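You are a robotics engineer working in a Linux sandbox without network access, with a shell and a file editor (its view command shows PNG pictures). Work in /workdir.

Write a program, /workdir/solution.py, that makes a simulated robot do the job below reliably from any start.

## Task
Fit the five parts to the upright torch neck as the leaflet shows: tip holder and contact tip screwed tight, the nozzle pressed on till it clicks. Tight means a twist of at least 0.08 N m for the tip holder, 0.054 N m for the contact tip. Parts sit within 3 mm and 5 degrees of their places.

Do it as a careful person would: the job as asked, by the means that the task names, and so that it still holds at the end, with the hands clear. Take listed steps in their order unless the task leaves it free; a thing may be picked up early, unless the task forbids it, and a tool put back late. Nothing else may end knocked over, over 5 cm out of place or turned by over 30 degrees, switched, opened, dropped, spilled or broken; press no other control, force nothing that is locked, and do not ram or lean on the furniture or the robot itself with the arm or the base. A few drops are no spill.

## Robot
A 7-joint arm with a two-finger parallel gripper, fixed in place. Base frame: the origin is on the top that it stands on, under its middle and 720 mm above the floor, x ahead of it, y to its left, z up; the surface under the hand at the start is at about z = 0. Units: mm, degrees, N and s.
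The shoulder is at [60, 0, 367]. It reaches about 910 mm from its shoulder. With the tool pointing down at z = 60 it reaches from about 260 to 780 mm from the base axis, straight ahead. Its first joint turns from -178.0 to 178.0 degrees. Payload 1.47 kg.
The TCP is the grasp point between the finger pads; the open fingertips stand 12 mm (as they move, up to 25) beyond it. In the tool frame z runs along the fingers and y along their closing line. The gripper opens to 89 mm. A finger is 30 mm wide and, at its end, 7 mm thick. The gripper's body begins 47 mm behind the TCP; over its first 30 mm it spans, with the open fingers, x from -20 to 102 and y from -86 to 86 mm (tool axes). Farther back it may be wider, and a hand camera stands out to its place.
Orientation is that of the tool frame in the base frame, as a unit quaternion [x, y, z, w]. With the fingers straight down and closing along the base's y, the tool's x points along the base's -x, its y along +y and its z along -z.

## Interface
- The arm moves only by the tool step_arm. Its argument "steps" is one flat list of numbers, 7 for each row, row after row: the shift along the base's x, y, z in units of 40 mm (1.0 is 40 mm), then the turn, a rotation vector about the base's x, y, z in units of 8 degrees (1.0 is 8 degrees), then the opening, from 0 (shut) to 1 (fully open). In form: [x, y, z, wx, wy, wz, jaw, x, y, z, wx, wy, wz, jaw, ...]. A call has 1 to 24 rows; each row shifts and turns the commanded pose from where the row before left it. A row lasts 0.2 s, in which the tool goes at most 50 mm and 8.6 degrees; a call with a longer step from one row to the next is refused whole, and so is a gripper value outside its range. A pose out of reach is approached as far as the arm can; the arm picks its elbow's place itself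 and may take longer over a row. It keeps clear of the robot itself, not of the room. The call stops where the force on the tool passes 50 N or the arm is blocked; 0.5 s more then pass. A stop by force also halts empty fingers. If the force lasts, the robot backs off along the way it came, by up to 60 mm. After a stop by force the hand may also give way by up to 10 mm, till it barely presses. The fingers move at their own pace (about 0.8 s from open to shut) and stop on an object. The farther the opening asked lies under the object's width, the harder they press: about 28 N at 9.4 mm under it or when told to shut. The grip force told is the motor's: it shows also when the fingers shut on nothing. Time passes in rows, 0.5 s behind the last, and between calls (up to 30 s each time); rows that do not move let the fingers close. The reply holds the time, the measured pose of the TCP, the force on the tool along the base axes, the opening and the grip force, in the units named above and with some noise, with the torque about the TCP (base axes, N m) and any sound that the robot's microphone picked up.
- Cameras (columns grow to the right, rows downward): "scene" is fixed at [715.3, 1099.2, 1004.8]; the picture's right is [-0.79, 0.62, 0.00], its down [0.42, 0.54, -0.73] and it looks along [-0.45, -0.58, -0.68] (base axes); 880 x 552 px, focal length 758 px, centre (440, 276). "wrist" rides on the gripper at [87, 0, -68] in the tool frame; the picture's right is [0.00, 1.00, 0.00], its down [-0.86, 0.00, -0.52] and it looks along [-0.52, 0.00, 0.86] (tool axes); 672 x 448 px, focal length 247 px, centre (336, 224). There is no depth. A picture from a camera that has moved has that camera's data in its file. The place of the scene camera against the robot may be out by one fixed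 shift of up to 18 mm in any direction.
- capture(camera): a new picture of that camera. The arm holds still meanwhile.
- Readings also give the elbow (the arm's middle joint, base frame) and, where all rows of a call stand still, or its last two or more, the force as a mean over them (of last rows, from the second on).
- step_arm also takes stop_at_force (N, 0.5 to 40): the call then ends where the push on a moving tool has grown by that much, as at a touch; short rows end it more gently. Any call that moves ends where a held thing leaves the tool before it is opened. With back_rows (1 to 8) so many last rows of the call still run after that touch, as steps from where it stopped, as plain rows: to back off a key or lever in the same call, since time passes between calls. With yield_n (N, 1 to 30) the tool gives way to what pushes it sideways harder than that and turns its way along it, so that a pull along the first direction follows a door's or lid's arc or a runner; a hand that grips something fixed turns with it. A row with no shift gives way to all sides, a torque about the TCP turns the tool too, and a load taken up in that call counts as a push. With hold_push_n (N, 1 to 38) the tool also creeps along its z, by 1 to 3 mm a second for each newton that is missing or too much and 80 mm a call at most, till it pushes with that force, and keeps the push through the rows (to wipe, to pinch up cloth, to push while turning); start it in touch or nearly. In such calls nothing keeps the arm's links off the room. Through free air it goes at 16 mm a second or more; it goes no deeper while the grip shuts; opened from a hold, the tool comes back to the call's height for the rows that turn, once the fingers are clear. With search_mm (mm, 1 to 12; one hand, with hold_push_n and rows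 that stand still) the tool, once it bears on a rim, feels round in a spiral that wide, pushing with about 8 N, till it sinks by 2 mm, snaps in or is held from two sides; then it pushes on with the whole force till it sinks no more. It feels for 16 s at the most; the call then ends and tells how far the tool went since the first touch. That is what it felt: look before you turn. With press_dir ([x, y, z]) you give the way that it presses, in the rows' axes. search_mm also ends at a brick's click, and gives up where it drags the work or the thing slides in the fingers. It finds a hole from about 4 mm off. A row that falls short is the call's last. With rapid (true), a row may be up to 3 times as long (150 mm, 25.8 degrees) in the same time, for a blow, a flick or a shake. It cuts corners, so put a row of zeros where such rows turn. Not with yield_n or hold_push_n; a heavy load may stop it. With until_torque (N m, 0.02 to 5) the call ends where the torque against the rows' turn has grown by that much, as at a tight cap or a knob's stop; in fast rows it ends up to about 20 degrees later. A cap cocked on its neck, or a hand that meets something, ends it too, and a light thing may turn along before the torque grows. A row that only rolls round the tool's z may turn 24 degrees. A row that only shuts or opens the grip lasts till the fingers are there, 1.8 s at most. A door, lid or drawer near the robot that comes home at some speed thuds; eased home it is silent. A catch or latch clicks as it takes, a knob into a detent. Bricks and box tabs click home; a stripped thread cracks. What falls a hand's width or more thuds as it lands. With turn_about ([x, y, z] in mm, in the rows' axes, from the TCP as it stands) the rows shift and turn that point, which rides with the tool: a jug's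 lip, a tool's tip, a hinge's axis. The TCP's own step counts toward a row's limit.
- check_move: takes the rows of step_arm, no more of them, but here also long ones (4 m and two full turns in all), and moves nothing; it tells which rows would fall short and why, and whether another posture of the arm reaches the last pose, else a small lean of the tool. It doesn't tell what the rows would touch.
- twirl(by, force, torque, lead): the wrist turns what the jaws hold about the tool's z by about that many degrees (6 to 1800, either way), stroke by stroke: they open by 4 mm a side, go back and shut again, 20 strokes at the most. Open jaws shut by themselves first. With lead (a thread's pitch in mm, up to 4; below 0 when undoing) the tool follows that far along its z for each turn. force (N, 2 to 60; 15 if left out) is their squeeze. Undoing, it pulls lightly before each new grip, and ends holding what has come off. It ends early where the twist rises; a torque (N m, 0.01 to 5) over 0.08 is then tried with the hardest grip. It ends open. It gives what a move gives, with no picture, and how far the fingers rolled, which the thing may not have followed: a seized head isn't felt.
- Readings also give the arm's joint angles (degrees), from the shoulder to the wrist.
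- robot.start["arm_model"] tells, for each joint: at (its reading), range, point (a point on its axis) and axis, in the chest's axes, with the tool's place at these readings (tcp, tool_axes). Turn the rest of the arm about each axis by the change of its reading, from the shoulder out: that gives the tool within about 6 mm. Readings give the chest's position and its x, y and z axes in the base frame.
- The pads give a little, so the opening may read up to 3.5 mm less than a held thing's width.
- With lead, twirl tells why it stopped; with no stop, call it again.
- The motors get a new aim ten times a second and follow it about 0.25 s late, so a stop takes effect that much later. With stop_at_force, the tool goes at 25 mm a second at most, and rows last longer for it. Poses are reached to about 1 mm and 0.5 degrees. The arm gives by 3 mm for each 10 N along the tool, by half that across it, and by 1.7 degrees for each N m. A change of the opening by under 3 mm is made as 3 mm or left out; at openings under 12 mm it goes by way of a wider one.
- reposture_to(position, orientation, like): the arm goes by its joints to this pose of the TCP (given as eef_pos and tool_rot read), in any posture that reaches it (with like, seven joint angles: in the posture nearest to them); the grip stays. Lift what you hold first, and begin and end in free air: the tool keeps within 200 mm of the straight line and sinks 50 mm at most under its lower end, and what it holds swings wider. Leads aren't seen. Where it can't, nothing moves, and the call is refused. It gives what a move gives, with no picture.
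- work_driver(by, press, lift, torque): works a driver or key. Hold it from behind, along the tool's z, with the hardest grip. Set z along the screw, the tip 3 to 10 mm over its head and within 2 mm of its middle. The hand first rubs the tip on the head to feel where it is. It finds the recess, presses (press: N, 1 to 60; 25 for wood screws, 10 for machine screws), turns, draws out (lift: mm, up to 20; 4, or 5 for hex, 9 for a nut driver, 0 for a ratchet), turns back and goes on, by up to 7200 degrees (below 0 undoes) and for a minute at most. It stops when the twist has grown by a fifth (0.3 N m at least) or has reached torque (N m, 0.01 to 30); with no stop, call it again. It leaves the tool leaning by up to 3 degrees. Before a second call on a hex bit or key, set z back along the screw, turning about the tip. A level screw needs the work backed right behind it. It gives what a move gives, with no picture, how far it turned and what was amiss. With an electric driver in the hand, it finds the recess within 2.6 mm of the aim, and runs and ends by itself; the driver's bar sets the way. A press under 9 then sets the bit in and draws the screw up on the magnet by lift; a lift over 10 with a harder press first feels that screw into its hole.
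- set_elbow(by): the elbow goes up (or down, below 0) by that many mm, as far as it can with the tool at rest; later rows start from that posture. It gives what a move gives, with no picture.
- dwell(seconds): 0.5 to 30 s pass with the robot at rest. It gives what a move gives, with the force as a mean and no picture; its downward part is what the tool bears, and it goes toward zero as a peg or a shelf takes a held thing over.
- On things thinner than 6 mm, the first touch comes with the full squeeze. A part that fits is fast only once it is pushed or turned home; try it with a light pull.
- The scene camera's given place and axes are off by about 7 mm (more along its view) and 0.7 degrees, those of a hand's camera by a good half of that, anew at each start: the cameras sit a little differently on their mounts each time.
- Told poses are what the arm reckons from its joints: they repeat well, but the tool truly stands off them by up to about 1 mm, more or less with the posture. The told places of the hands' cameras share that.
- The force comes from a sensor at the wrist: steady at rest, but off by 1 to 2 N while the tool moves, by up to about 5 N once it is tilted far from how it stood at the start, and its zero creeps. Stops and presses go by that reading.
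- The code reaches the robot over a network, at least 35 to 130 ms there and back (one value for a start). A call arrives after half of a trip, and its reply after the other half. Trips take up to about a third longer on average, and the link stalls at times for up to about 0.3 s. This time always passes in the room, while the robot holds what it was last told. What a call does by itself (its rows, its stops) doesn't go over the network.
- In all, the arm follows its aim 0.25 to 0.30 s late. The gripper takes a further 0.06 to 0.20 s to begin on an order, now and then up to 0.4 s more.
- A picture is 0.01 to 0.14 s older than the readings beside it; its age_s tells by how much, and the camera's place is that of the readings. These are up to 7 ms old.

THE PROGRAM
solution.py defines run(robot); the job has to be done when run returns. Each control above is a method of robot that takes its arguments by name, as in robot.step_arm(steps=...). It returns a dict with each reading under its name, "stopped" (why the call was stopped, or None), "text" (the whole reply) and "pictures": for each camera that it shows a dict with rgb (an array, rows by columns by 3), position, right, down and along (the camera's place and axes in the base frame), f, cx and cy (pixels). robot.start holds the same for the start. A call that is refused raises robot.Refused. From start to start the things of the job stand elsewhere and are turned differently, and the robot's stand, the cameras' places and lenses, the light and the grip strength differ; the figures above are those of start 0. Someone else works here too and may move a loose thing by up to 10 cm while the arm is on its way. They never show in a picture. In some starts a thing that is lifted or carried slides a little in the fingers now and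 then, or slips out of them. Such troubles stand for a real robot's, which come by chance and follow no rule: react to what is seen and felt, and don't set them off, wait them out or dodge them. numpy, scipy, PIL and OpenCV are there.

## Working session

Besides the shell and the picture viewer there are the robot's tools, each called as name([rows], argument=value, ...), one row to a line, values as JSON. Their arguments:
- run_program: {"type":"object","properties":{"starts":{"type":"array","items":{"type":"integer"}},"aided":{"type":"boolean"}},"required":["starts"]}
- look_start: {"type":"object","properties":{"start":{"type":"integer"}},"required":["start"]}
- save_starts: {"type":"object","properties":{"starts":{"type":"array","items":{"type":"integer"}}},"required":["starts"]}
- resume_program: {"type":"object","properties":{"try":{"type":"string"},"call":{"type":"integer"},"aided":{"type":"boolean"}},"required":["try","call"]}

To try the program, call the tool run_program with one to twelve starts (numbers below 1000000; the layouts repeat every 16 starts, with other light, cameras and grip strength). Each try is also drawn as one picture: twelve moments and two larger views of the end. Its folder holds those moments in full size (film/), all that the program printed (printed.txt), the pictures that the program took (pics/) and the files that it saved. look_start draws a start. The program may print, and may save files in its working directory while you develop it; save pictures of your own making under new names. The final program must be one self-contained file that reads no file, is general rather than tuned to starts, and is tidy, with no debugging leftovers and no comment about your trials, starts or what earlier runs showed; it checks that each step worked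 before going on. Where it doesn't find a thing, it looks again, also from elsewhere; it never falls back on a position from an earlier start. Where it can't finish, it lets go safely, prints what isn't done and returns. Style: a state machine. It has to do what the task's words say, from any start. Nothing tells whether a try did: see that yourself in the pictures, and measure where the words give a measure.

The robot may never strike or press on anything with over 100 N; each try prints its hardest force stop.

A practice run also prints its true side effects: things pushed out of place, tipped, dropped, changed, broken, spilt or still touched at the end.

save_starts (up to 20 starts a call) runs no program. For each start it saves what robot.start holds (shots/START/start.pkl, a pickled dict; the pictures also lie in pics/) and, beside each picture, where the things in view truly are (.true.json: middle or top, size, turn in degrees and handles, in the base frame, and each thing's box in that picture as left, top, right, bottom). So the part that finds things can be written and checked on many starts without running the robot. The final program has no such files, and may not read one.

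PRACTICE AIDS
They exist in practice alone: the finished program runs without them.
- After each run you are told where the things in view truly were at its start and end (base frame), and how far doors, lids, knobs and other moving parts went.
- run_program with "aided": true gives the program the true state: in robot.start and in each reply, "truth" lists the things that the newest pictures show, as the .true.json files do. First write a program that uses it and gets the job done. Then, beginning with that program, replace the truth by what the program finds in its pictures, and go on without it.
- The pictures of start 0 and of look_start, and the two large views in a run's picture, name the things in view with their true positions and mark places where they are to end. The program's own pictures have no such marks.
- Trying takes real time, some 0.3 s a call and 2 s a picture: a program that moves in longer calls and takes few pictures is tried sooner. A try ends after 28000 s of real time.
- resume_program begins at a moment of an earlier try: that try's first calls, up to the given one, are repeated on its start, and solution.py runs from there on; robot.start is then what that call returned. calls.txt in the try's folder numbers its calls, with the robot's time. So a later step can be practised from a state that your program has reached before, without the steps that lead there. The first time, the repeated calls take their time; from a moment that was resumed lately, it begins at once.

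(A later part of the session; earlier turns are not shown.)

```bash
cd /workdir; cat dev/src/2_vision.py
```

```text
# ---------------------------------------------------------------- pictures

def blur(image, sigma):
    return cv2.GaussianBlur(image, (0, 0), sigma)


def ramp(values, zero, one):
    return np.clip((values - zero) / (one - zero), 0, 1)


def sample(image, pixels):
    """The image at these (column, row) places; 0 outside it."""
    flat = np.clip(pixels, -1e4, 1e4).astype(np.float32).reshape(-1, 2)
    grid = np.resize(flat, (len(flat) // 512 + 1, 512, 2))
    values = cv2.remap(image, grid, None, cv2.INTER_LINEAR).reshape((-1,) + image.shape[2:])
    return values[:len(flat)].reshape(pixels.shape[:-1] + image.shape[2:])


def fill_hull(image, pixels, value=1):
    hull = cv2.convexHull(np.round(np.clip(pixels, -2e4, 2e4) * 16).astype(np.int32))
    cv2.fillConvexPoly(image, hull, value, shift=4)


def grow(mask, reach):
    kernel = cv2.getStructuringElement(cv2.MORPH_ELLIPSE, (2 * reach + 1,) * 2)
    return cv2.dilate(mask.astype(np.uint8), kernel) > 0


class View:
    """A picture with its camera. Colours are judged against the bench's green."""

    def __init__(self, picture):
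        self.rgb = picture["rgb"].astype(np.float32)
        self.focal = picture["f"]
        self.middle = np.array([picture["cx"], picture["cy"]]) - 0.5
        self.told_place = np.array(picture["position"], float)
        self.told_axes = Rotation.from_matrix(np.c_[picture["right"], picture["down"], picture["along"]]).as_matrix()
        self.place, self.axes = self.told_place, self.told_axes
        self.seen = np.ones(self.rgb.shape[:2], np.float32)

        log = np.log(blur(self.rgb, 0.7) + 4)
        red, blue = log[..., 0] - log[..., 1], log[..., 2] - log[..., 1]
        green = (red < -0.12) & (blue < -0.08) & (self.rgb[..., 1] > 40)
        if green.mean() < 0.02:
            green[:], self.seen[:] = True, 0
        red, blue = red - np.median(red[green]), blue - np.median(blue[green])
        light = log[..., 1] - np.median(log[..., 1][green])
        copper = ramp(red + 0.45 * blue, 0.26, 0.34)
        grey = ramp(red, 0.42, 0.36) * ramp(blue, -0.09, -0.03) * ramp(blue - red, 0.05, 0.0)
        self.colours = {
            "bench": ramp(abs(blur(red, 1)), 0.11, 0.07) * ramp(abs(blur(blue, 1)), 0.10, 0.06),
            "plate": ramp(blue - red, -0.02, 0.03) * ramp(blue, 0.07, 0.12) * ramp(light, 0.4, 0.2),
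            "white": grey * ramp(red, 0.09, 0.15) * ramp(light, -0.4, -0.1),
            "grey": np.maximum(grey * ramp(red, 0.05, 0.11), ramp(light, -1.1, -1.4)),
            "pink": ramp(red, 0.31, 0.39) * ramp(blue, 0.0, 0.06),
            "brass": ramp(blue, -0.14, -0.26) * ramp(red, 0.05, 0.15) * (1 - copper),
            "copper": ramp(red, 0.25, 0.4) * ramp(blue, 0.05, -0.01) * copper,
        }

    def correct(self, mount, offset):
        """Applies the camera's error on its mount (shift and turn) and its offset in the base frame."""
        self.place = self.told_place - offset + self.told_axes @ mount[:3]
        self.axes = self.told_axes @ turn(mount[3:])

    def project(self, points):
        local = (points - self.place) @ self.axes
        return self.middle + self.focal * local[..., :2] / np.maximum(local[..., 2:], 0.01)

    def lift(self, pixels, z=0.0):
        flat = (np.asarray(pixels, float) - self.middle) / self.focal
        rays = np.concatenate([flat, np.ones(flat.shape[:-1] + (1,))], -1) @ self.axes.T
        return self.place + rays * (z - self.place[2]) / rays[..., 2:]

    def scale(self, point):
        """Pixels per mm at this point."""
        return self.focal / max((point - self.place) @ self.axes[:, 2], 1)

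    def hide(self, solids):
        """Marks the pixels that show these convex clouds of points as telling nothing."""
        mask = np.zeros(self.seen.shape, np.uint8)
        for points in solids:
            ahead = points[(points - self.place) @ self.axes[:, 2] > 5]
            if len(ahead):
                fill_hull(mask, self.project(ahead))
        self.seen[grow(mask, 2)] = 0

    def hide_expanses(self):
        """Likewise for the floor, the wall and other grey things that are far larger than a part."""
        grey = (self.colours["grey"] > 0.5).view(np.uint8)
        self.seen[grow(cv2.morphologyEx(grey, cv2.MORPH_OPEN, np.ones((41, 41), np.uint8)), 2)] = 0

    def shows(self, colour, points):
        """How much each point is seen in this colour, and how much it is seen at all."""
        pixels = self.project(points)
        seen = sample(self.seen, pixels)
        return sample(self.colours[colour], pixels) * seen, seen

    def share(self, colour, points):
        hits, seen = self.shows(colour, points)
        return hits.sum() / max(seen.sum(), 0.3 * seen.size)


def calibrate(views, centre, offset):
    """The wrist camera's error on its mount: with it, the bench's grain lines up in all views."""
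    ticks = np.arange(-280.0, 280.0)
    grid = np.stack(np.meshgrid(ticks + centre[0], ticks + centre[1], [0.0]), -1)[:, :, 0]
    mount, half = np.zeros(6), 24

    def grain(view):
        pixels = view.project(grid)
        bench = ~grow(view.colours["bench"] * view.seen < 0.3, 2)
        valid = (~grow(sample(bench.astype(np.float32), pixels) < 0.99, 3)).astype(np.float32)
        shade = sample(np.log(view.rgb.mean(2) + 4), pixels) * valid
        fine, coarse = (blur(shade, sigma) / (blur(valid, sigma) + 1e-6) for sigma in (1.2, 5))
        return np.clip((fine - coarse) * valid, -0.05, 0.05), valid

    def vertex(before, top, after):
        return 0.5 * (before - after) / (before + after - 2 * top - 1e-9)

    def match(first, second, reach):
        overlap = cv2.blur(first[1] * second[1], (2 * half + 1,) * 2)
        wide = half + reach
        for y, x in itertools.product(range(wide, len(ticks) - wide, 32), repeat=2):
            if overlap[y, x] > 0.85:
                fit = cv2.matchTemplate(second[0][y - wide:y + wide + 1, x - wide:x + wide + 1],
                                        first[0][y - half:y + half + 1, x - half:x + half + 1], cv2.TM_CCOEFF_NORMED)
                _, top, _, (i, j) = cv2.minMaxLoc(fit)
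                if top > 0.35 and 0 < min(i, j) and max(i, j) < 2 * reach:
                    shift = [i - reach + vertex(*fit[j, i - 1:i + 2]), j - reach + vertex(*fit[j - 1:j + 2, i]), 0]
                    yield grid[y, x], grid[y, x] + shift

    def gaps(trial, pairs):
        for view in views:
            view.correct(trial, offset)
        misses = [(a.lift(in_a) - b.lift(in_b))[:, :2].ravel() for a, in_a, b, in_b in pairs]
        return np.concatenate(misses + [trial / [30, 30, 30, 3, 3, 3]])

    for reach in (24, 5, 3):
        gaps(mount, [])
        grains, pairs = [grain(view) for view in views], []
        for i, j in itertools.combinations(range(len(views)), 2):
            twins = np.array(list(match(grains[i], grains[j], reach)))
            if len(twins):
                pairs.append((views[i], views[i].project(twins[:, 0]), views[j], views[j].project(twins[:, 1])))
        for loss, scale in (("soft_l1", 1.0), ("cauchy", 0.5)):
            mount = least_squares(gaps, mount, loss=loss, f_scale=scale, args=(pairs,)).x
    misses = abs(gaps(mount, pairs))
    if len(misses) < 100 or np.median(misses) > 0.6:
        raise Setback("the wrist camera's pictures do not line up")
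    return mount


# ---------------------------------------------------------------- finding round things

def templates(view, part, pose):
    """Masks, centred on the part's middle, of where its colour is to be seen and of a band around it."""
    anchor = view.project(pose.centre)
    solids = [view.project(points) - anchor for points in part.solids(pose, 20)]
    band = 2 + max(3, round(3.5 * view.scale(pose.centre)))
    half = np.ceil(abs(np.concatenate(solids)).max(0)).astype(int) + band + 1
    inside, lower, upper = np.zeros((3, 2 * half[1] + 1, 2 * half[0] + 1), np.uint8)
    for pixels in solids:
        fill_hull(inside, pixels * (1 - 0.4 / np.linalg.norm(pixels, axis=1, keepdims=True)) + half)
    around = grow(inside, band) & ~grow(inside, 2)
    if part.mirrors and not pose.lying:
        top = part.length * pose.upright
        fill_hull(upper, view.project(part.circle(pose, top, part.bore + 1.5, 20)) - anchor + half)
        return upper > 0, around
    if part.bore:
        for mask, height in ((lower, 0), (upper, part.length)):
            fill_hull(mask, view.project(part.circle(pose, height, part.bore, 20)) - anchor + half)
    return inside > lower * upper, around


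def likeness(view, part, pose, places):
    """How much the picture looks like the part, moved to each of the places, and how much of it would be seen."""
    if not 0.1 < view.scale(pose.centre) < 6 or abs(view.project(pose.centre) / view.middle - 1).max() > 1:
        return np.zeros((2, len(places)))
    solid, around = templates(view, part, pose)
    half, pixels = np.array(solid.shape[::-1]) // 2, view.project(places)
    corner = np.floor(pixels.min(0))
    shift = np.c_[np.eye(2), half - corner]
    size = (np.ceil(pixels.max(0)) - corner + 2 * half + 2).astype(int).tolist()
    seen = cv2.warpAffine(view.seen, shift, size)
    colour = cv2.warpAffine(view.colours[part.colour], shift, size) * seen
    within, beside, visible = (sample(cv2.matchTemplate(image, mask / np.float32(max(mask.sum(), 1)), cv2.TM_CCORR),
                                      pixels - corner)
                               for image, mask in ((colour, solid), (colour, around), (seen, solid | around)))
    within, beside = np.clip([within, beside] / np.maximum(visible, 0.01), 0, 1)
    return np.array([np.sqrt(within) * (1 - beside), ramp(visible, 0.4, 0.9)])


def match(views, part, poses, reach):
    """Slides the part over the bench, up to `reach` from each pose; gives the score and pose that suit all views best."""
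    ticks = np.linspace(-reach, reach, 2 * min(round(reach / 0.7), 20) + 1)
    shifts = np.stack(np.meshgrid(ticks, ticks, [0.0]), -1).reshape(-1, 3)
    best = (0.0, poses[0])
    for pose in poses:
        fits, weights = np.stack([likeness(view, part, pose, pose.centre + shifts) for view in views], 1)
        scores = ((fits * weights).sum(0) / np.maximum(weights.sum(0), min(len(views), 2) * 0.8)) ** 2
        if scores.max() > best[0]:
            best = (float(scores.max()), Pose(pose.centre + shifts[scores.argmax()], pose.axis))
    return best


def contour(view, part, pose):
    """Points of the part that lie on its outline in the picture, with the outward directions there."""
    solids = part.solids(pose)
    shapes = [view.project(points).astype(np.float32) for points in solids]
    hulls = [cv2.convexHull(shape, returnPoints=False)[:, 0] for shape in shapes]
    points, normals = [], []
    for k, hull in enumerate(hulls):
        loop = np.r_[hull, hull[0]]
        steps = np.diff(shapes[k][loop], axis=0)
        path = np.r_[0, np.cumsum(np.linalg.norm(steps, axis=1))]
        stops = np.arange(0.5, path[-1], max(1.5, path[-1] / 120))
        found = np.stack([np.interp(stops, path, column) for column in solids[k][loop].T], 1)
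        outward = unit(steps[np.searchsorted(path, stops) - 1][:, ::-1] * [1, -1])
        keep = np.ones(len(found), bool)
        for other in set(range(len(hulls))) - {k}:
            keep &= [cv2.pointPolygonTest(shapes[other][hulls[other]], tuple(pixel), True) < -1
                     for pixel in view.project(found).tolist()]
        points.append(found[keep])
        normals.append(outward[keep])
    return np.concatenate(points), np.concatenate(normals)


def edge_offsets(view, pixels, normals):
    """How far outward of each pixel the colour changes, whatever the shading; NaN where it doesn't."""
    steps = np.arange(-4, 4.01, 0.25)
    lines = pixels[:, None] + steps[:, None] * normals[:, None]
    sideways = (normals[:, ::-1] * [1, -1])[:, None]
    colours = sum(sample(view.rgb, lines + k * sideways) for k in (-1, 0, 1)) / 3
    colours = np.concatenate([colours, np.full(lines.shape[:2] + (1,), 8.0)], 2)
    inner, outer = unit(colours[:, :5].mean(1)), colours[:, -5:].mean(1)
    change = outer - inner * (outer * inner).sum(1, keepdims=True)
    contrast = (change ** 2).sum(1)
    mix = np.clip((colours * change[:, None]).sum(2) / (contrast[:, None] + 1e-6), -0.3, 1.3)[:, 4:-4]
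    k = np.minimum(np.cumsum(mix - 0.5, 1).argmin(1), mix.shape[1] - 2)
    before, after = mix[np.arange(len(k)), k], mix[np.arange(len(k)), k + 1]
    offsets = steps[4 + k] + 0.25 * np.clip((0.5 - before) / np.maximum(after - before, 1e-6), 0, 1)
    return np.where((contrast > 6) & (abs(offsets) < 2.8), offsets, np.nan)


def refine(views, part, pose, freedoms):
    """Fits the part's outline to the pictures' edges; gives the pose and the misfit (0 to 1).

    Each freedom is a shift and a turn (six numbers), about as large as the pose may be out that way.
    """
    freedoms = np.array(freedoms, float)
    moved = np.zeros(len(freedoms))
    for tolerance in (1.0, 0.7, 0.5, 0.35, 0.3, 0.3):
        rates, misses = [], []
        for view in views:
            points, normals = contour(view, part, pose)
            pixels, scale = view.project(points), view.scale(pose.centre)
            seen = sample(view.seen, pixels + 3 * normals) > 0.99
            motion = freedoms[:, None, :3] + np.cross(np.radians(freedoms[:, None, 3:]), points - pose.centre)
            rate = ((view.project(points + 0.01 * motion) - pixels) * normals).sum(2).T * 100
            rates.append(rate[seen] / scale)
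            misses.append(edge_offsets(view, pixels, normals)[seen] / scale)
        rates, misses = np.concatenate(rates), np.nan_to_num(np.concatenate(misses), nan=1e3)
        weights = 1 / (1 + (misses / tolerance) ** 2) ** 2
        step = np.linalg.solve(rates.T * weights @ rates + np.eye(len(moved)), rates.T @ (weights * misses) - moved)
        moved += step
        pose = Pose(pose.centre + step @ freedoms[:, :3], turn(step @ freedoms[:, 3:]) @ pose.axis)
    return pose, (float(np.minimum(abs(misses), 1).mean()) if len(misses) > 7 else 1.0)


def band_contrast(view, pose):
    """Above 0 where the lying tip holder's dark band is at the pose's lower end."""
    def yellow(heights):
        shades = []
        for height in heights:
            points = HOLDER.circle(pose, height, HOLDER.radius)
            outward = unit(points - points.mean(0))
            facing = (unit(view.place - points) * outward).sum(1)
            colour = np.log(sample(view.rgb, view.project(points[facing > 0.6 * facing.max()])) + 4)
            shades.append(np.mean(colour[:, 0] - colour[:, 2]) if len(colour) else 0.0)
        return min(shades)

    heights = np.arange(2, 4.1, 0.5)
    return yellow(HOLDER.length - heights) - yellow(heights)


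def mouth_radius(view, pose):
    """Radius of the dark hole in the top of the standing tip holder; the lower end has the wider one."""
    radii, upright = np.arange(2, 7.6, 0.5), Pose(pose.centre, UP)
    rings = np.array([HOLDER.circle(upright, HOLDER.length, radius) for radius in radii])
    light = np.maximum.accumulate(sample(view.rgb, view.project(rings))[..., :2].mean((1, 2)))
    return np.interp((light[0] + light[-1]) / 2, light, radii)


def measure_slide(view, part, pose, slides):
    """The pose of a held, upright part that may have slid by about one of these heights; None if none fits."""
    freedoms = [[0, 0, 3, 0, 0, 0], [*(0.3 * view.axes[:, 0]), 0, 0, 0]]
    fits = [refine([view], part, Pose(pose.centre + slide * UP, pose.axis), freedoms) for slide in slides]
    fitted, misfit = min(fits, key=lambda fit: fit[1])
    return Pose(at_height(pose.centre, fitted.centre[2]), pose.axis) if misfit < 0.6 else None


def spot_neck(view):
    """The likeliest place of the neck in a picture (brass over a dark plate on green), with a score."""
    _, _, stats, middles = cv2.connectedComponentsWithStats(grow(view.colours["brass"] * view.seen > 0.5, 1).view(np.uint8))
    ways = np.array([level(heading) for heading in range(0, 360, 10)])
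    best = (0.0, None)
    for pixel in middles[1:][stats[1:, 4] > 25]:
        place = at_height(view.lift(pixel, 104), 0)
        if 200 < np.linalg.norm((place - SHOULDER)[:2]) < 850 and (place - view.place) @ view.axes[:, 2] > 0:
            plate = view.share("plate", np.r_[place + 30 * ways, place + 42 * ways] + 6 * UP)
            score = plate * view.share("bench", np.r_[place + 85 * ways, place + 100 * ways])
            best = max(best, (score, place), key=lambda entry: entry[0])
    return best


def climb(score, start, steps):
    """Pattern search for the best of a few parameters, with steps that halve."""
    best, steps = np.array(start, float), np.array(steps, float)
    moves = np.array(list(itertools.product((0, -1, 1), repeat=len(best))))
    for _ in range(4):
        for _ in range(6):
            choice = int(np.argmax(score(best + moves * steps)))
            best = best + moves[choice] * steps
            if choice == 0:
                break
        steps /= 2
    return best


def placed(points, placings):
    """The points as they lie for each row of (x, y, heading)."""
    placings = np.atleast_2d(placings)
    turns = turn(np.outer(placings[:, 2], UP))
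    return points @ turns.transpose(0, 2, 1) + (placings * [1, 1, 0])[:, None]


def fit_plate(views, neck):
    """(x, y, heading) of the stand's plate."""
    inside, outside = box_points((-56, 56, -41, 41, 6, 6), 4), box_points((-64, 64, -49, 49, 6, 6), 4)
    inside = inside[(abs(inside[:, 0]) == 56) | (abs(inside[:, 1]) == 41)]
    outside = outside[(abs(outside[:, 0]) == 64) | (abs(outside[:, 1]) == 49)]

    def score(placings):
        return sum(view.shows("bench", placed(outside, placings))[0].mean(1)
                   - view.shows("bench", placed(inside, placings))[0].mean(1) for view in views)

    trials = np.array([[neck[0], neck[1], heading] for heading in range(0, 180, 3)])
    return climb(score, trials[score(trials).argmax()], (2, 2, 2))


def fit_leaflet(views, neck):
    """(x, y, heading that it faces) of the leaflet, or None where it isn't seen."""
    sideways, upward = np.meshgrid(np.arange(-246, 247, 12.0), np.arange(-0.13, 1.0, 0.04))
    sideways, upward = sideways.ravel(), upward.ravel()
    face = np.c_[LEAFLET_FOOT + upward * (LEAFLET_RIDGE - LEAFLET_FOOT), sideways,
                 np.maximum(upward, 0) * LEAFLET_HEIGHT]
    face[:, 0] -= np.minimum(upward, 0) * 150
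    on_sheet = (abs(sideways) < LEAFLET_HALF_WIDTH) & (upward > 0)
    rim = (abs(sideways) > LEAFLET_HALF_WIDTH - 40) | (upward < 0.13)
    face, on_sheet = face[rim], on_sheet[rim]

    def score(placings):
        points = placed(face, placings)
        return sum((view.shows("white", points)[0] - view.shows("bench", points)[0]) @ np.where(on_sheet, 1, -1)
                   for view in views) / len(face)

    trials = np.array([[*(neck + far * level(way))[:2], way + 180 + skew] for way in range(0, 360, 8)
                       for far in range(240, 520, 35) for skew in range(-45, 46, 15)])
    scores = np.concatenate([score(batch) for batch in np.array_split(trials, 10)])
    fits = np.array([climb(score, trial, (20, 20, 6)) for trial in trials[np.argsort(-scores)[:4]]])
    scores = score(fits)
    return fits[scores.argmax()] if scores.max() > 0.35 else None
```

```bash
cd /workdir; cat dev/src/3_room.py
```

```text
# ---------------------------------------------------------------- what is where

class Room:
    """The fixed things as simple solids, and the loose ones as layers that no picture has seen through."""
    CELL, REACH = 2.0, 520.0
    LAYERS = ((1.5, 10.0), (10.0, 16.0), (16.0, 22.0), (22.0, 30.0))   # height tested, and the layer's top

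    def __init__(self):
        self.neck = self.plate = self.leaflet = self.wall = self.cells = self.filled = self.fields = None
        self.torch_top = NECK.home + NECK.length

    def furnish(self, plate, leaflet):
        """The wall is square to the plate, and behind both the leaflet and the robot's platform."""
        self.plate, self.leaflet = plate, leaflet
        normal = min((level(plate[2] + angle) for angle in (0, 90, 180, 270)), key=lambda way: way @ level(leaflet[2]))
        self.wall = normal, (np.concatenate(self.fixed_solids()) @ normal).max()

    def local(self, points, placing):
        return (points - [placing[0], placing[1], 0]) @ turn([0, 0, placing[2]])

    def off_plate(self, points):
        """How far outside the plate's edge these points are, seen from above."""
        return box_distance(self.local(points * [1, 1, 0], self.plate), PLATE[:4] + (-99, 99))

    def fixed_solids(self):
        """Clouds of points for the fixed things that can stand between the camera and the bench."""
        wide, foot = LEAFLET_HALF_WIDTH + 8, LEAFLET_FOOT + 6
        ridge = np.linspace([LEAFLET_RIDGE, -wide, LEAFLET_HEIGHT], [LEAFLET_RIDGE, wide, LEAFLET_HEIGHT], 12)
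        wedge = np.linspace(np.r_[ridge * [0, 1, 0] + [foot, 0, 0], ridge * [0, 1, 0] - [foot, 0, 0]],
                            np.r_[ridge, ridge], 8)
        return [box_points(PLATFORM, 40), placed(wedge.reshape(-1, 3), self.leaflet)[0]]

    def torch_solids(self):
        pole = Part("", "", (((0, 14.5), (self.torch_top, 14.5)),))
        return [placed(box_points(PEDESTAL, 60), self.plate)[0]] + pole.solids(pole.standing(self.neck))

    def forget_loose_things(self):
        ticks = np.arange(-self.REACH, self.REACH, self.CELL)
        self.cells = np.stack(np.meshgrid(ticks + self.neck[0], ticks + self.neck[1], [0.0]), -1)[:, :, 0]
        self.filled = np.ones((len(self.LAYERS),) + self.cells.shape[:2], bool)
        self.fields = None

    def carve(self, view):
        """Clears the cells through which the picture shows the bench or the plate."""
        on_plate = np.zeros(view.seen.shape, np.uint8)
        fill_hull(on_plate, view.project(placed(box_points(PLATE[:4] + (0, 6), 200), self.plate)[0]))
        bare = np.maximum(view.colours["bench"], grow(on_plate, 2) * view.colours["plate"]) * view.seen
        for layer, (height, _) in zip(self.filled, self.LAYERS):
            layer[layer] = sample(bare, view.project(self.cells[layer] + height * UP)) < 0.7
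        self.fields = None

    def mark(self, place, radius, filled):
        self.filled[:, np.linalg.norm((self.cells - place)[..., :2], axis=2) < radius] = filled
        self.fields = None

    def leave_out(self, part, pose):
        """Takes the part that is being handled off the obstacles."""
        reach = part.length / 2 - part.radius / 2
        for step in np.linspace(-reach, reach, 9) if pose.lying else [0]:
            self.mark(pose.centre + step * pose.axis, 1.15 * part.radius + 5, False)

    def loose_distance(self, points):
        if self.fields is None:
            specks = np.ones((2, 2), np.uint8)
            layers = [cv2.morphologyEx(layer.view(np.uint8), cv2.MORPH_OPEN, specks) for layer in self.filled]
            self.fields = [(cv2.distanceTransform(1 - layer, cv2.DIST_L2, 5) - 0.5) * self.CELL for layer in layers]
        where = (points - self.cells[0, 0])[..., :2] / self.CELL
        return np.min([np.hypot(np.maximum(sample(field, where), 0), np.maximum(points[..., 2] - top, 0))
                       for field, (_, top) in zip(self.fields, self.LAYERS)], 0)

    def fixed_distance(self, points):
        gaps = [box_distance(points, PLATFORM), post_distance(points, (0, 0), 125, 70),
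                post_distance(points, SHOULDER, 80, 440), post_distance(points, (-85, 165), 50, 2000)]
        if self.leaflet is None:
            return np.min(gaps + [points[..., 2] - LEAFLET_HEIGHT], 0)
        x, y, z = np.moveaxis(self.local(points, self.leaflet), -1, 0)
        slope = unit(np.array([LEAFLET_HEIGHT, LEAFLET_FOOT - LEAFLET_RIDGE]))
        leaflet = np.max([slope[0] * (x - LEAFLET_FOOT) + slope[1] * z, -x - LEAFLET_FOOT,
                          abs(y) - LEAFLET_HALF_WIDTH, z - LEAFLET_HEIGHT], 0) - 6
        local = self.local(points, self.plate)
        return np.min(gaps + [leaflet, self.wall[1] - points @ self.wall[0], box_distance(local, PLATE) + 1,
                              box_distance(local, PEDESTAL), post_distance(points, self.neck, 15, self.torch_top)], 0)

    def distance(self, points):
        """From each point to the nearest thing other than the bench's top."""
        gaps = self.fixed_distance(points)
        return gaps if self.filled is None else np.minimum(gaps, self.loose_distance(points))

    def bench_area(self):
        """The cells inside the outline of all the bare bench that has been seen."""
        bare = ~grow(self.filled[0], 4)
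        count, labels, stats, _ = cv2.connectedComponentsWithStats(bare.view(np.uint8))
        area = np.zeros(bare.shape, np.uint8)
        if count > 1:
            fill_hull(area, np.argwhere(labels == 1 + stats[1:, 4].argmax())[:, ::-1])
        return area > 0

    def resting_poses(self, part, place, headings, reach):
        """How the part can rest within `reach` of the place: standing or lying, on the bench or the plate."""
        off = self.off_plate(place)
        poses = []
        for floor in [0.0] * int(off > -reach) + [PLATE[5]] * int(off < reach):
            poses += [part.standing(place, floor)]
            poses += [Pose(at_height(place, floor + part.radius), level(heading)) for heading in headings]
        return poses

    def leaning_poses(self, part, pose):
        """The lying pose, and next to the plate also those with one end up on its edge."""
        if not self.touches_plate(part, pose, margin=5):
            return [pose]
        slopes = np.array([-1.5, -1, 1, 1.5]) * min(PLATE[5] / part.length, 0.25)
        return [pose] + [Pose(at_height(pose.centre, part.radius + abs(slope) * part.length / 2.5),
                              unit(at_height(pose.axis, slope))) for slope in slopes]

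    def touches_plate(self, part, pose, margin=2):
        spine = pose.centre + np.linspace(-0.5, 0.5, 9)[:, None] * part.length * pose.axis
        return self.off_plate(spine).min() < margin

    def candidates(self, part, views):
        """Poses at which the views agree on something with the part's colour and shape, the best first."""
        cells, pitch = self.cells[::2, ::2], 2 * self.CELL
        in_reach = (grow(self.bench_area(), 4)[::2, ::2] & (np.linalg.norm((cells - SHOULDER)[..., :2], axis=2) < 820)
                    & (self.fixed_distance(cells + 90 * UP) > 0))
        votes = np.zeros(in_reach.shape, np.float32)
        for height in [min(part.radius, part.length / 2)] + [part.length] * part.mirrors:
            hits, seen = np.sum([view.shows(part.colour, cells[in_reach] + height * UP) for view in views], 0)
            votes[in_reach] = np.maximum(votes[in_reach], (hits / np.maximum(seen, 1.5)) ** 2)
        votes, found = blur(votes, 0.7 * part.radius / pitch), []
        for _ in range(16):
            _, top, _, (column, row) = cv2.minMaxLoc(votes)
            if top < 0.04:
                break
            cv2.circle(votes, (column, row), int(24 / pitch), 0, -1)
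            reach, place = 12 + part.length / 4, cells[row, column]
            nearest = sorted(views, key=lambda view: -view.scale(place) * view.shows(part.colour, place[None])[1][0])
            score, pose = match(nearest[:4], part, self.resting_poses(part, place, range(0, 180, 15), 0.1), reach)
            if all(score > other_score or np.linalg.norm(pose.centre - other.centre) > 25 for other_score, other in found):
                found = [entry for entry in found if np.linalg.norm(pose.centre - entry[1].centre) > 25] + [(score, pose)]
        return sorted(found, key=lambda entry: -entry[0])

    def identify(self, views, part, place, reach):
        """The part's pose near this place in close views: (score, pose, how sure its way round is)."""
        score, pose = match(views, part, self.resting_poses(part, place, range(0, 360, 15), 12), reach)
        ways = [pose, pose.reversed()]
        if pose.lying:
            for k, way in enumerate(ways):
                swivels = [Pose(way.centre, turn(angle * UP) @ way.axis) for angle in range(-8, 9, 4)]
                found, ways[k] = match(views, part, sum((self.leaning_poses(part, each) for each in swivels), []), 5)
                score = max(score, found)
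        (pose, misfit), (other, other_misfit) = (self.fit(views, part, way) for way in ways)
        if part.two_way:
            return score, pose if pose.lying else Pose(pose.centre, UP), 1.0
        if part is HOLDER and pose.lying:
            lead = np.mean([band_contrast(view, pose) for view in views]) / 0.15
        elif part is HOLDER:
            lead = (4.55 - np.mean([mouth_radius(view, pose) for view in views])) / 0.25
        else:
            lead = (other_misfit - misfit) / 0.05
        return score, pose if lead > 0 else other, abs(lead)

    def fit(self, views, part, pose):
        """Sharpens a pose on the bench; a single view cannot tell how it leans on the plate's edge."""
        freedoms = [[5, 0, 0, 0, 0, 0], [0, 5, 0, 0, 0, 0]]
        if pose.lying:
            freedoms.append([0, 0, 0, 0, 0, 10])
            if len(views) > 1 and self.touches_plate(part, pose):
                freedoms += [[0, 0, 2, 0, 0, 0], [0, 0, 0, *(8 * across(pose.axis)[0])]]
        return refine(views, part, pose, freedoms)
```

```bash
cd /workdir; cat dev/src/4_arm.py
```

```text
# ---------------------------------------------------------------- moving the arm

class Arm:
    """The robot's controls, with the commanded pose kept track of."""
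    FREE_STEP, CARRY_STEP = 35.0, 11.0      # mm per row
    WIDTH_PLAY = 1.5                        # by how much the grip's width may change while it holds a part

    def __init__(self, robot):
        self.robot = robot
        self.opening, self.clicked = FULL_OPENING, False
        self.take(robot.start, adopt=True)

    def take(self, reply, adopt=False):
        self.reply = reply
        self.position = np.array(reply["eef_pos"], float)
        self.rotation = Rotation.from_quat(reply["tool_rot"]).as_matrix()
        self.joints = np.array(reply["joint angles"], float)
        self.force, self.width = np.array(reply["ft_force"], float), reply["grip_width"]
        self.clicked |= any(word in str(reply.get("heard")) for word in ("snap", "click"))
        if adopt or reply["stopped"]:
            self.aim, self.aim_rotation = self.position, self.rotation

    @property
    def gripping(self):
        return self.opening == 0 and self.width > 4

    @property
    def heading(self):
        return round(heading_of(-self.aim_rotation[:, 0]))

    def follow(self, positions, rotations, rest=0, **options):
        """Commands these poses, one a row; gives the reason where the move was stopped."""
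        spins = Rotation.from_matrix(rotations @ np.r_[[self.aim_rotation], rotations[:-1]].transpose(0, 2, 1))
        rows = np.zeros((len(positions) + rest, 7))
        rows[:len(positions), :6] = np.c_[np.diff(np.r_[[self.aim], positions], axis=0) / 40, spins.as_rotvec(degrees=True) / 8]
        rows[:, 6] = self.opening / FULL_OPENING
        self.aim, self.aim_rotation = positions[-1], rotations[-1]
        for first in range(0, len(rows), 24):
            self.take(self.robot.step_arm(steps=rows[first:first + 24].ravel().tolist(), **options))
            if self.reply["stopped"]:
                return self.reply["stopped"]
        return None

    def rows(self, position, rotation=None, step=None, rest=1, **options):
        """Commands a straight move; gives the reason where it was stopped."""
        rotation = self.aim_rotation if rotation is None else rotation
        step = step or (self.CARRY_STEP if self.gripping else self.FREE_STEP)
        shift, spin = position - self.aim, Rotation.from_matrix(rotation @ self.aim_rotation.T).as_rotvec(degrees=True)
        count = int(np.ceil(max(np.linalg.norm(shift) / step, np.linalg.norm(spin) / 6, 1)))
        shares = np.arange(1, count + 1)[:, None] / count
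        return self.follow(self.aim + shares * shift, turn(shares * spin) @ self.aim_rotation, rest, **options)

    def check(self, stopped):
        if stopped and "left the tool" in stopped:
            raise Setback("it slipped out of the fingers")
        if stopped:
            raise Snag(f"a move was cut short ({stopped})")

    def line(self, position, rotation=None):
        self.check(self.rows(position, rotation))
        if np.linalg.norm(self.position - position) > 4:
            raise Snag("a move fell short")

    def rise(self, by):
        self.line(self.aim + by * UP)

    def lower(self, height, step=1.0):
        """Goes down to this height; tells whether something was met. Only a touch that repeats counts."""
        while self.position[2] > height:
            start = self.position[2]
            stopped = self.rows(at_height(self.aim, height), step=step, rest=0, stop_at_force=3.0)
            if not stopped:
                break
            if "as much as was asked" not in stopped:
                self.check(stopped)
            if start - self.position[2] < 1.5:
                return True
        return False

    def jaws(self, opening):
        if opening != self.opening:
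            self.opening = opening
            self.rows(self.aim, rest=2)

    def swing(self, joints):
        """Goes to this posture, in shorter legs where the robot finds no way at once; tells whether it got there."""
        position, rotation = (chain[0, 7] for chain in forward(joints[None]))
        try:
            reply = self.robot.reposture_to(position=position.tolist(), like=joints.tolist(),
                                            orientation=Rotation.from_matrix(rotation).as_quat().tolist())
        except self.robot.Refused:
            return abs(joints - self.joints).max() > 25 and self.swing((joints + self.joints) / 2) and self.swing(joints)
        self.aim, self.aim_rotation = position, rotation
        self.take(reply)
        self.check(reply["stopped"])
        return True

    def glide(self, route):
        """Carries a part slowly through these postures, so that it is not flung across the bench if it slips out."""
        way, width = in_between([self.joints, *route], 0.5), self.width
        positions, rotations = (chain[:, 7] for chain in forward(way))
        spins = np.degrees(Rotation.from_matrix(rotations[1:] @ rotations[:-1].transpose(0, 2, 1)).magnitude())
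        shifts, bends = np.linalg.norm(np.diff(positions, axis=0), axis=1), abs(np.diff(way, axis=0)).max(1)
        clock = np.cumsum(np.max([shifts / self.CARRY_STEP, spins / 5, bends / 5], 0))
        stops = 1 + np.searchsorted(clock, np.linspace(0, clock[-1], 2 + int(clock[-1]))[1:])
        for leg in np.array_split(stops, 1 + len(stops) // 12):
            self.check(self.follow(positions[leg], rotations[leg]))
            if abs(self.width - width) > self.WIDTH_PLAY:
                raise Setback("it has shifted in the fingers")
            astray = abs(self.joints - way[leg[-1]]).max()
            if astray > 45 or astray > 20 and not self.swing(way[leg[-1]]):
                return False
        return True

    def feel_for_hole(self, width):
        """Feels round with the held part, in a spiral this wide, till it sinks in."""
        rows = [0, 0, 0, 0, 0, 0, self.opening / FULL_OPENING] * 3
        self.take(self.robot.step_arm(steps=rows, hold_push_n=7.0, search_mm=width), adopt=True)

    def push(self, place, limit, floor):
        """Pushes down over the place in small steps, till something clicks or the force or the floor is reached."""
        clicked = self.clicked
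        for _ in range(30):
            if self.clicked != clicked or self.force[2] > limit or self.position[2] < floor:
                break
            sideways = (0.1 * self.force + 0.5 * (place - self.position)) * [1, 1, 0]
            if self.rows(self.aim + sideways - (2.0 if self.force[2] < 30 else 1.1) * UP, rest=2):
                break
        self.rows(self.position, step=6, rest=2)

    def twirl(self, **settings):
        """Runs a part down its thread; tells whether something stopped it."""
        self.take(self.robot.twirl(**settings), adopt=True)
        self.opening = self.width
        if self.width < 4:
            raise Setback("it is not between the fingers")
        return bool(self.reply["stopped"])

    def twist_after(self, angle):
        """Turns the hand clockwise and reads the wrist's twist before it can ease off."""
        self.check(self.rows(self.aim, turn(-angle * UP) @ self.aim_rotation, rest=0))
        return self.reply["moment"][2]

    def tighten(self, goal):
        """Grips the part between the fingers and turns it on in small steps; gives the twist that it has taken."""
        self.twist_after(min(100 - self.joints[6], 0))
        idle = np.mean([self.twist_after(0) for _ in range(4)])
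        self.jaws(0.0)
        twists = []
        while sum(twists[-3:]) < 3 * goal and len(twists) < 15:
            twists.append(self.twist_after(3) - idle)
        return np.mean(twists[-3:])


class Reach(NamedTuple):
    """A pose of the hand that is fit to be taken, and the posture in which to arrive over it."""
    position: np.ndarray
    rotation: np.ndarray
    opening: float
    approach: float
    joints: np.ndarray


class Planner:
    """Picks poses and paths that the arm reaches without touching anything."""

    def __init__(self, arm, room):
        self.arm, self.room = arm, room
        self.load = np.empty((0, 3))
        self.shunned, self.last_posture = [], arm.joints

    def hand_gaps(self, positions, rotations, opening, off_bench=False):
        points, extra = hand_points(round(opening))
        points, extra = np.r_[points, self.load], np.r_[extra, np.zeros(len(self.load))]
        world = positions[:, None] + points @ rotations.transpose(0, 2, 1)
        over_bench = world[..., 2] if off_bench else np.where(extra > 0, world[..., 2], np.inf)
        return (np.minimum(self.room.distance(world), over_bench) - extra).min(1)

    def arm_gaps(self, joints):
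        middles, radii = arm_balls(joints)
        return (np.minimum(self.room.distance(middles), middles[..., 2]) - radii).min(1)

    def postures(self, positions, rotations, approach):
        """For each pose, the best joint angles at `approach` over it, and their cost (inf where none will do)."""
        seeds = seed_postures(positions, rotations)
        positions, rotations = np.repeat(positions, 5, 0), np.repeat(rotations, 5, 0)
        high, high_reached = inverse(positions + approach * UP, rotations, seeds)
        low, low_reached = inverse(positions, rotations, high)
        gaps = np.minimum(self.arm_gaps(low), self.arm_gaps(high))
        costs = (np.maximum(awkwardness(low), awkwardness(high)) + 0.1 * abs(high - low)[:, [2, 4]].sum(1)
                 + 0.2 * np.maximum(30 - gaps, 0) + 0.005 * abs(high - self.arm.joints).sum(1))
        if len(self.load):
            costs += 0.2 * np.maximum(abs(high[:, 4] - self.arm.joints[4]) - 100, 0)
        for joints in self.shunned:
            costs += 12 * (abs(high - joints).max(1) < 12)
        costs = np.where(low_reached & high_reached & (gaps > 8), costs, np.inf).reshape(-1, 5)
        return high.reshape(-1, 5, 7)[np.arange(len(costs)), costs.argmin(1)], costs.min(1)

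    def choose(self, options, opening, approach, need, limit=np.inf):
        """The best of the (cost, position, rotation) options that leaves the hand `need` mm of room, or None."""
        options, best, lowest = sorted(options, key=lambda option: option[0]), None, limit
        for first in range(0, len(options), 60):
            costs, positions, rotations = map(np.array, zip(*options[first:first + 60]))
            if costs[0] > lowest - 2:
                break
            gaps = np.minimum(*(self.hand_gaps(positions + up * UP, rotations, opening) for up in (0, approach)))
            free = gaps >= need
            if free.any():
                positions, rotations = positions[free], rotations[free]
                joints, effort = self.postures(positions, rotations, approach)
                costs = costs[free] + effort + np.maximum(need + 8 - gaps[free], 0)
                k = costs.argmin()
                if costs[k] < lowest:
                    best, lowest = Reach(positions[k], rotations[k], opening, approach, joints[k]), costs[k]
        return best

    def lifted(self, joints):
        """The posture itself, then others like it with the hand ever higher: straight up, else off the range's rim."""
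        position, rotation = (chain[0, 7] for chain in forward(joints[None]))
        outward = (position - SHOULDER) * [1, 1, 0]
        inset = unit(outward) * np.clip(np.linalg.norm(outward), 400, 600) - outward
        postures = [joints]
        for up in (40, 90, 160, 250):
            lifted, reached = inverse(position + up * UP + np.outer((0, 0.4, 1), inset), np.array([rotation] * 3), [joints] * 3)
            postures += list(lifted[reached][:1])
        return postures

    def routes(self, goal):
        """Ways to this posture as (cost, postures): by the joints, with the hand lifted at either end."""
        exits, entries = self.lifted(self.arm.joints), self.lifted(goal)
        return [(i + j, [exits[i]] * (i > 0) + [entries[j]] * (j > 0) + [goal])
                for i, j in np.ndindex(len(exits), len(entries))]

    def low_routes(self, goal):
        """Likewise for a held part: ways that keep it low, so that it does not fall far if it slips out."""
        seeds, shares = np.linspace(self.arm.joints, goal, 41), np.linspace(0, 1, 41)[:, None]
        positions, rotations = (chain[:, 7] for chain in forward(seeds))
        straight = positions[0] + shares * (positions[-1] - positions[0])
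        hump = np.minimum(2 - abs(4 * shares - 2), 1) * UP
        routes = [(8 + 3 * cost, route) for cost, route in self.routes(goal)]
        for arch in (0, 20, 45, 75, 110):
            way, reached = inverse(straight + arch * hump, rotations, seeds)
            if reached.all() and abs(np.diff(way, axis=0)).max() < 12:
                routes.append((arch / 8, list(way[1:])))
        return routes

    def tightness(self, route):
        """By how much the route lacks the room it should have (inf where it comes too near a thing)."""
        path = in_between([self.arm.joints, *route], 2.0)
        places, frames = forward(path)
        gone = np.r_[0, np.cumsum(np.linalg.norm(np.diff(places[:, 7], axis=0), axis=1))]
        lack = 0.0
        for gaps in (self.arm_gaps(path), self.hand_gaps(places[:, 7], frames[:, 7], self.arm.width, off_bench=True)):
            wanted = np.minimum(gaps[0] + 0.15 * gone, gaps[-1] + 0.15 * (gone[-1] - gone)) - 4
            if (gaps < np.minimum(wanted, min(12, gaps[0] - 4, gaps[-1] - 4))).any():
                return np.inf
            lack += max((np.minimum(wanted, 35) - gaps).max(), 0)
        return lack

    def travel(self, reach):
        """Brings the hand over the reach; where the robot refuses a way, a higher one is tried."""
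        arm, loaded = self.arm, len(self.load) > 0
        self.last_posture, tried = reach.joints, -1
        for _ in range(4):
            best, lowest = None, np.inf
            for cost, route in sorted((self.low_routes if loaded else self.routes)(reach.joints), key=lambda way: way[0]):
                if tried < cost < lowest:
                    total = cost + self.tightness(route)
                    if total < lowest:
                        best, lowest = (cost, route), total
            if best is None:
                break
            if arm.glide(best[1]) if loaded else all(map(arm.swing, best[1])):
                return arm.line(reach.position + reach.approach * UP, reach.rotation)
            tried = best[0] + 1
        raise Snag("there is no free way for the arm")


# ---------------------------------------------------------------- ways to take and set down a part

ROLL_OVER_TILTS = (-18, 72)


def lowest_finger_point(rotation, opening):
    """The lowest corner of the fingertips from the TCP, whether they are open this far or shut."""
    corners = np.array(list(itertools.product((-15, 15), (-opening / 2 - 7.5, opening / 2 + 7.5), [25.1]))) @ rotation.T
    return corners[:, 2].min()


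def in_hand(pose, position, rotation):
    """The pose in tool axes once the shutting fingers have centred the part."""
    axis = pose.axis @ rotation
    return Pose((pose.centre - position) @ rotation * [1, 0, 1], unit(axis * ([0, 1, 0] if abs(axis[1]) > 0.7 else [1, 0, 1])))


def in_room(held, position, rotation):
    return Pose(position + rotation @ held.centre, rotation @ held.axis)


def top_grasps(part, pose):
    position = pose.centre + (part.hold - part.length / 2) * UP
    toward = heading_of(SHOULDER - position)
    return [(abs(offset) / 40, position, tool(round(toward) + offset)) for offset in range(-165, 166, 15)]


def roll_over_grasps(part, pose):
    """Grasps from which a quarter turn of the hand sets the part on its lower end, or lays a standing one down."""
    tilt = ROLL_OVER_TILTS[0]
    if not pose.lying:
        headings, heels = range(0, 360, 15), [part.radius]
    else:
        headings = [heading_of(-pose.axis) + flip for flip in ((0, 180) if part.two_way else (0,))]
        heels = [part.length / 2 - extra for extra in ((12, 6, 18) if part is NOZZLE else (0,))]
    height = 1.0 if pose.lying else max(1.5, part.length - 50)
    options = []
    for heading, (rank, heel) in itertools.product(headings, enumerate(heels)):
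        rotation = tool(heading, tilt)
        setback = 2 * PAD_HALF_WIDTH * np.cos(np.radians(tilt)) + 1.2
        corner = at_height(pose.centre + (heel - setback) * level(heading), height)
        options.append((rank, corner - rotation @ [PAD_HALF_WIDTH, 0, fingertip(2 * part.radius)], rotation))
    return options


def any_grasps(part, pose, opening):
    """All the grasps that hold the part well enough to move it, upright and central ones first."""
    if pose.lying:
        headings, rolls = heading_of(pose.axis) + np.array([0, 180]), (0, -12, 12)
    else:
        headings, rolls = range(0, 360, 15), (0,)
    spine = pose.centre + (np.linspace(*part.grip, 15)[:, None] - part.length / 2) * pose.axis
    span = (part.grip[1] - part.grip[0]) / 15
    lifts = (1, 4, 7.5, 10) if pose.lying else np.array([2, 8]) + max(0, part.length - 55)
    options = []
    for heading, tilt, roll in itertools.product(headings, (0, -15, 15, -30, 30, 45, 60), rolls):
        rotation = tool(heading, tilt, roll)
        upward = np.cross(level(heading), rotation[:, 1])
        for along, lift in itertools.product(range(-24, 25, 6), lifts):
            position = spine[7] + along * level(heading)
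            position = position + upward * (lift - lowest_finger_point(rotation, opening) - position[2]) / upward[2]
            x, _, z = ((spine - position) @ rotation).T
            depth = np.clip(np.min([PAD_HALF_WIDTH - abs(x), 24.5 - z, z + 12], 0), 0, 4)
            if depth.sum() * span >= 18:
                hold = min(depth.sum() * span, 70)
                options.append((abs(tilt) / 8 + abs(roll) + abs(along) / 12 + (70 - hold) / 5, position, rotation))
    return options


def end_grasps(part, pose):
    """Grasps by the two ends, for a part that lies up against something."""
    options = []
    for flip, tilt, aside, lift in itertools.product((-90, 90), (0, -15, 15, -30, 30), range(-12, 13, 3), (1, 4, 7.5)):
        heading = heading_of(pose.axis) + flip
        rotation = tool(heading, tilt)
        corners = np.array([[x, 0, fingertip(part.length)] for x in (-PAD_HALF_WIDTH, PAD_HALF_WIDTH)])
        position = at_height(pose.centre + aside * level(heading), lift - (corners @ rotation[2]).min())
        position -= (position[2] - pose.centre[2]) * np.tan(np.radians(tilt)) * level(heading)
        x, _, z = (pose.centre - position) @ rotation
        if abs(x) < PAD_HALF_WIDTH - 2 and z < fingertip(part.length) - 2:
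            options.append((abs(tilt) / 8 + abs(aside) / 4 + lift / 2, position, rotation))
    return options
```

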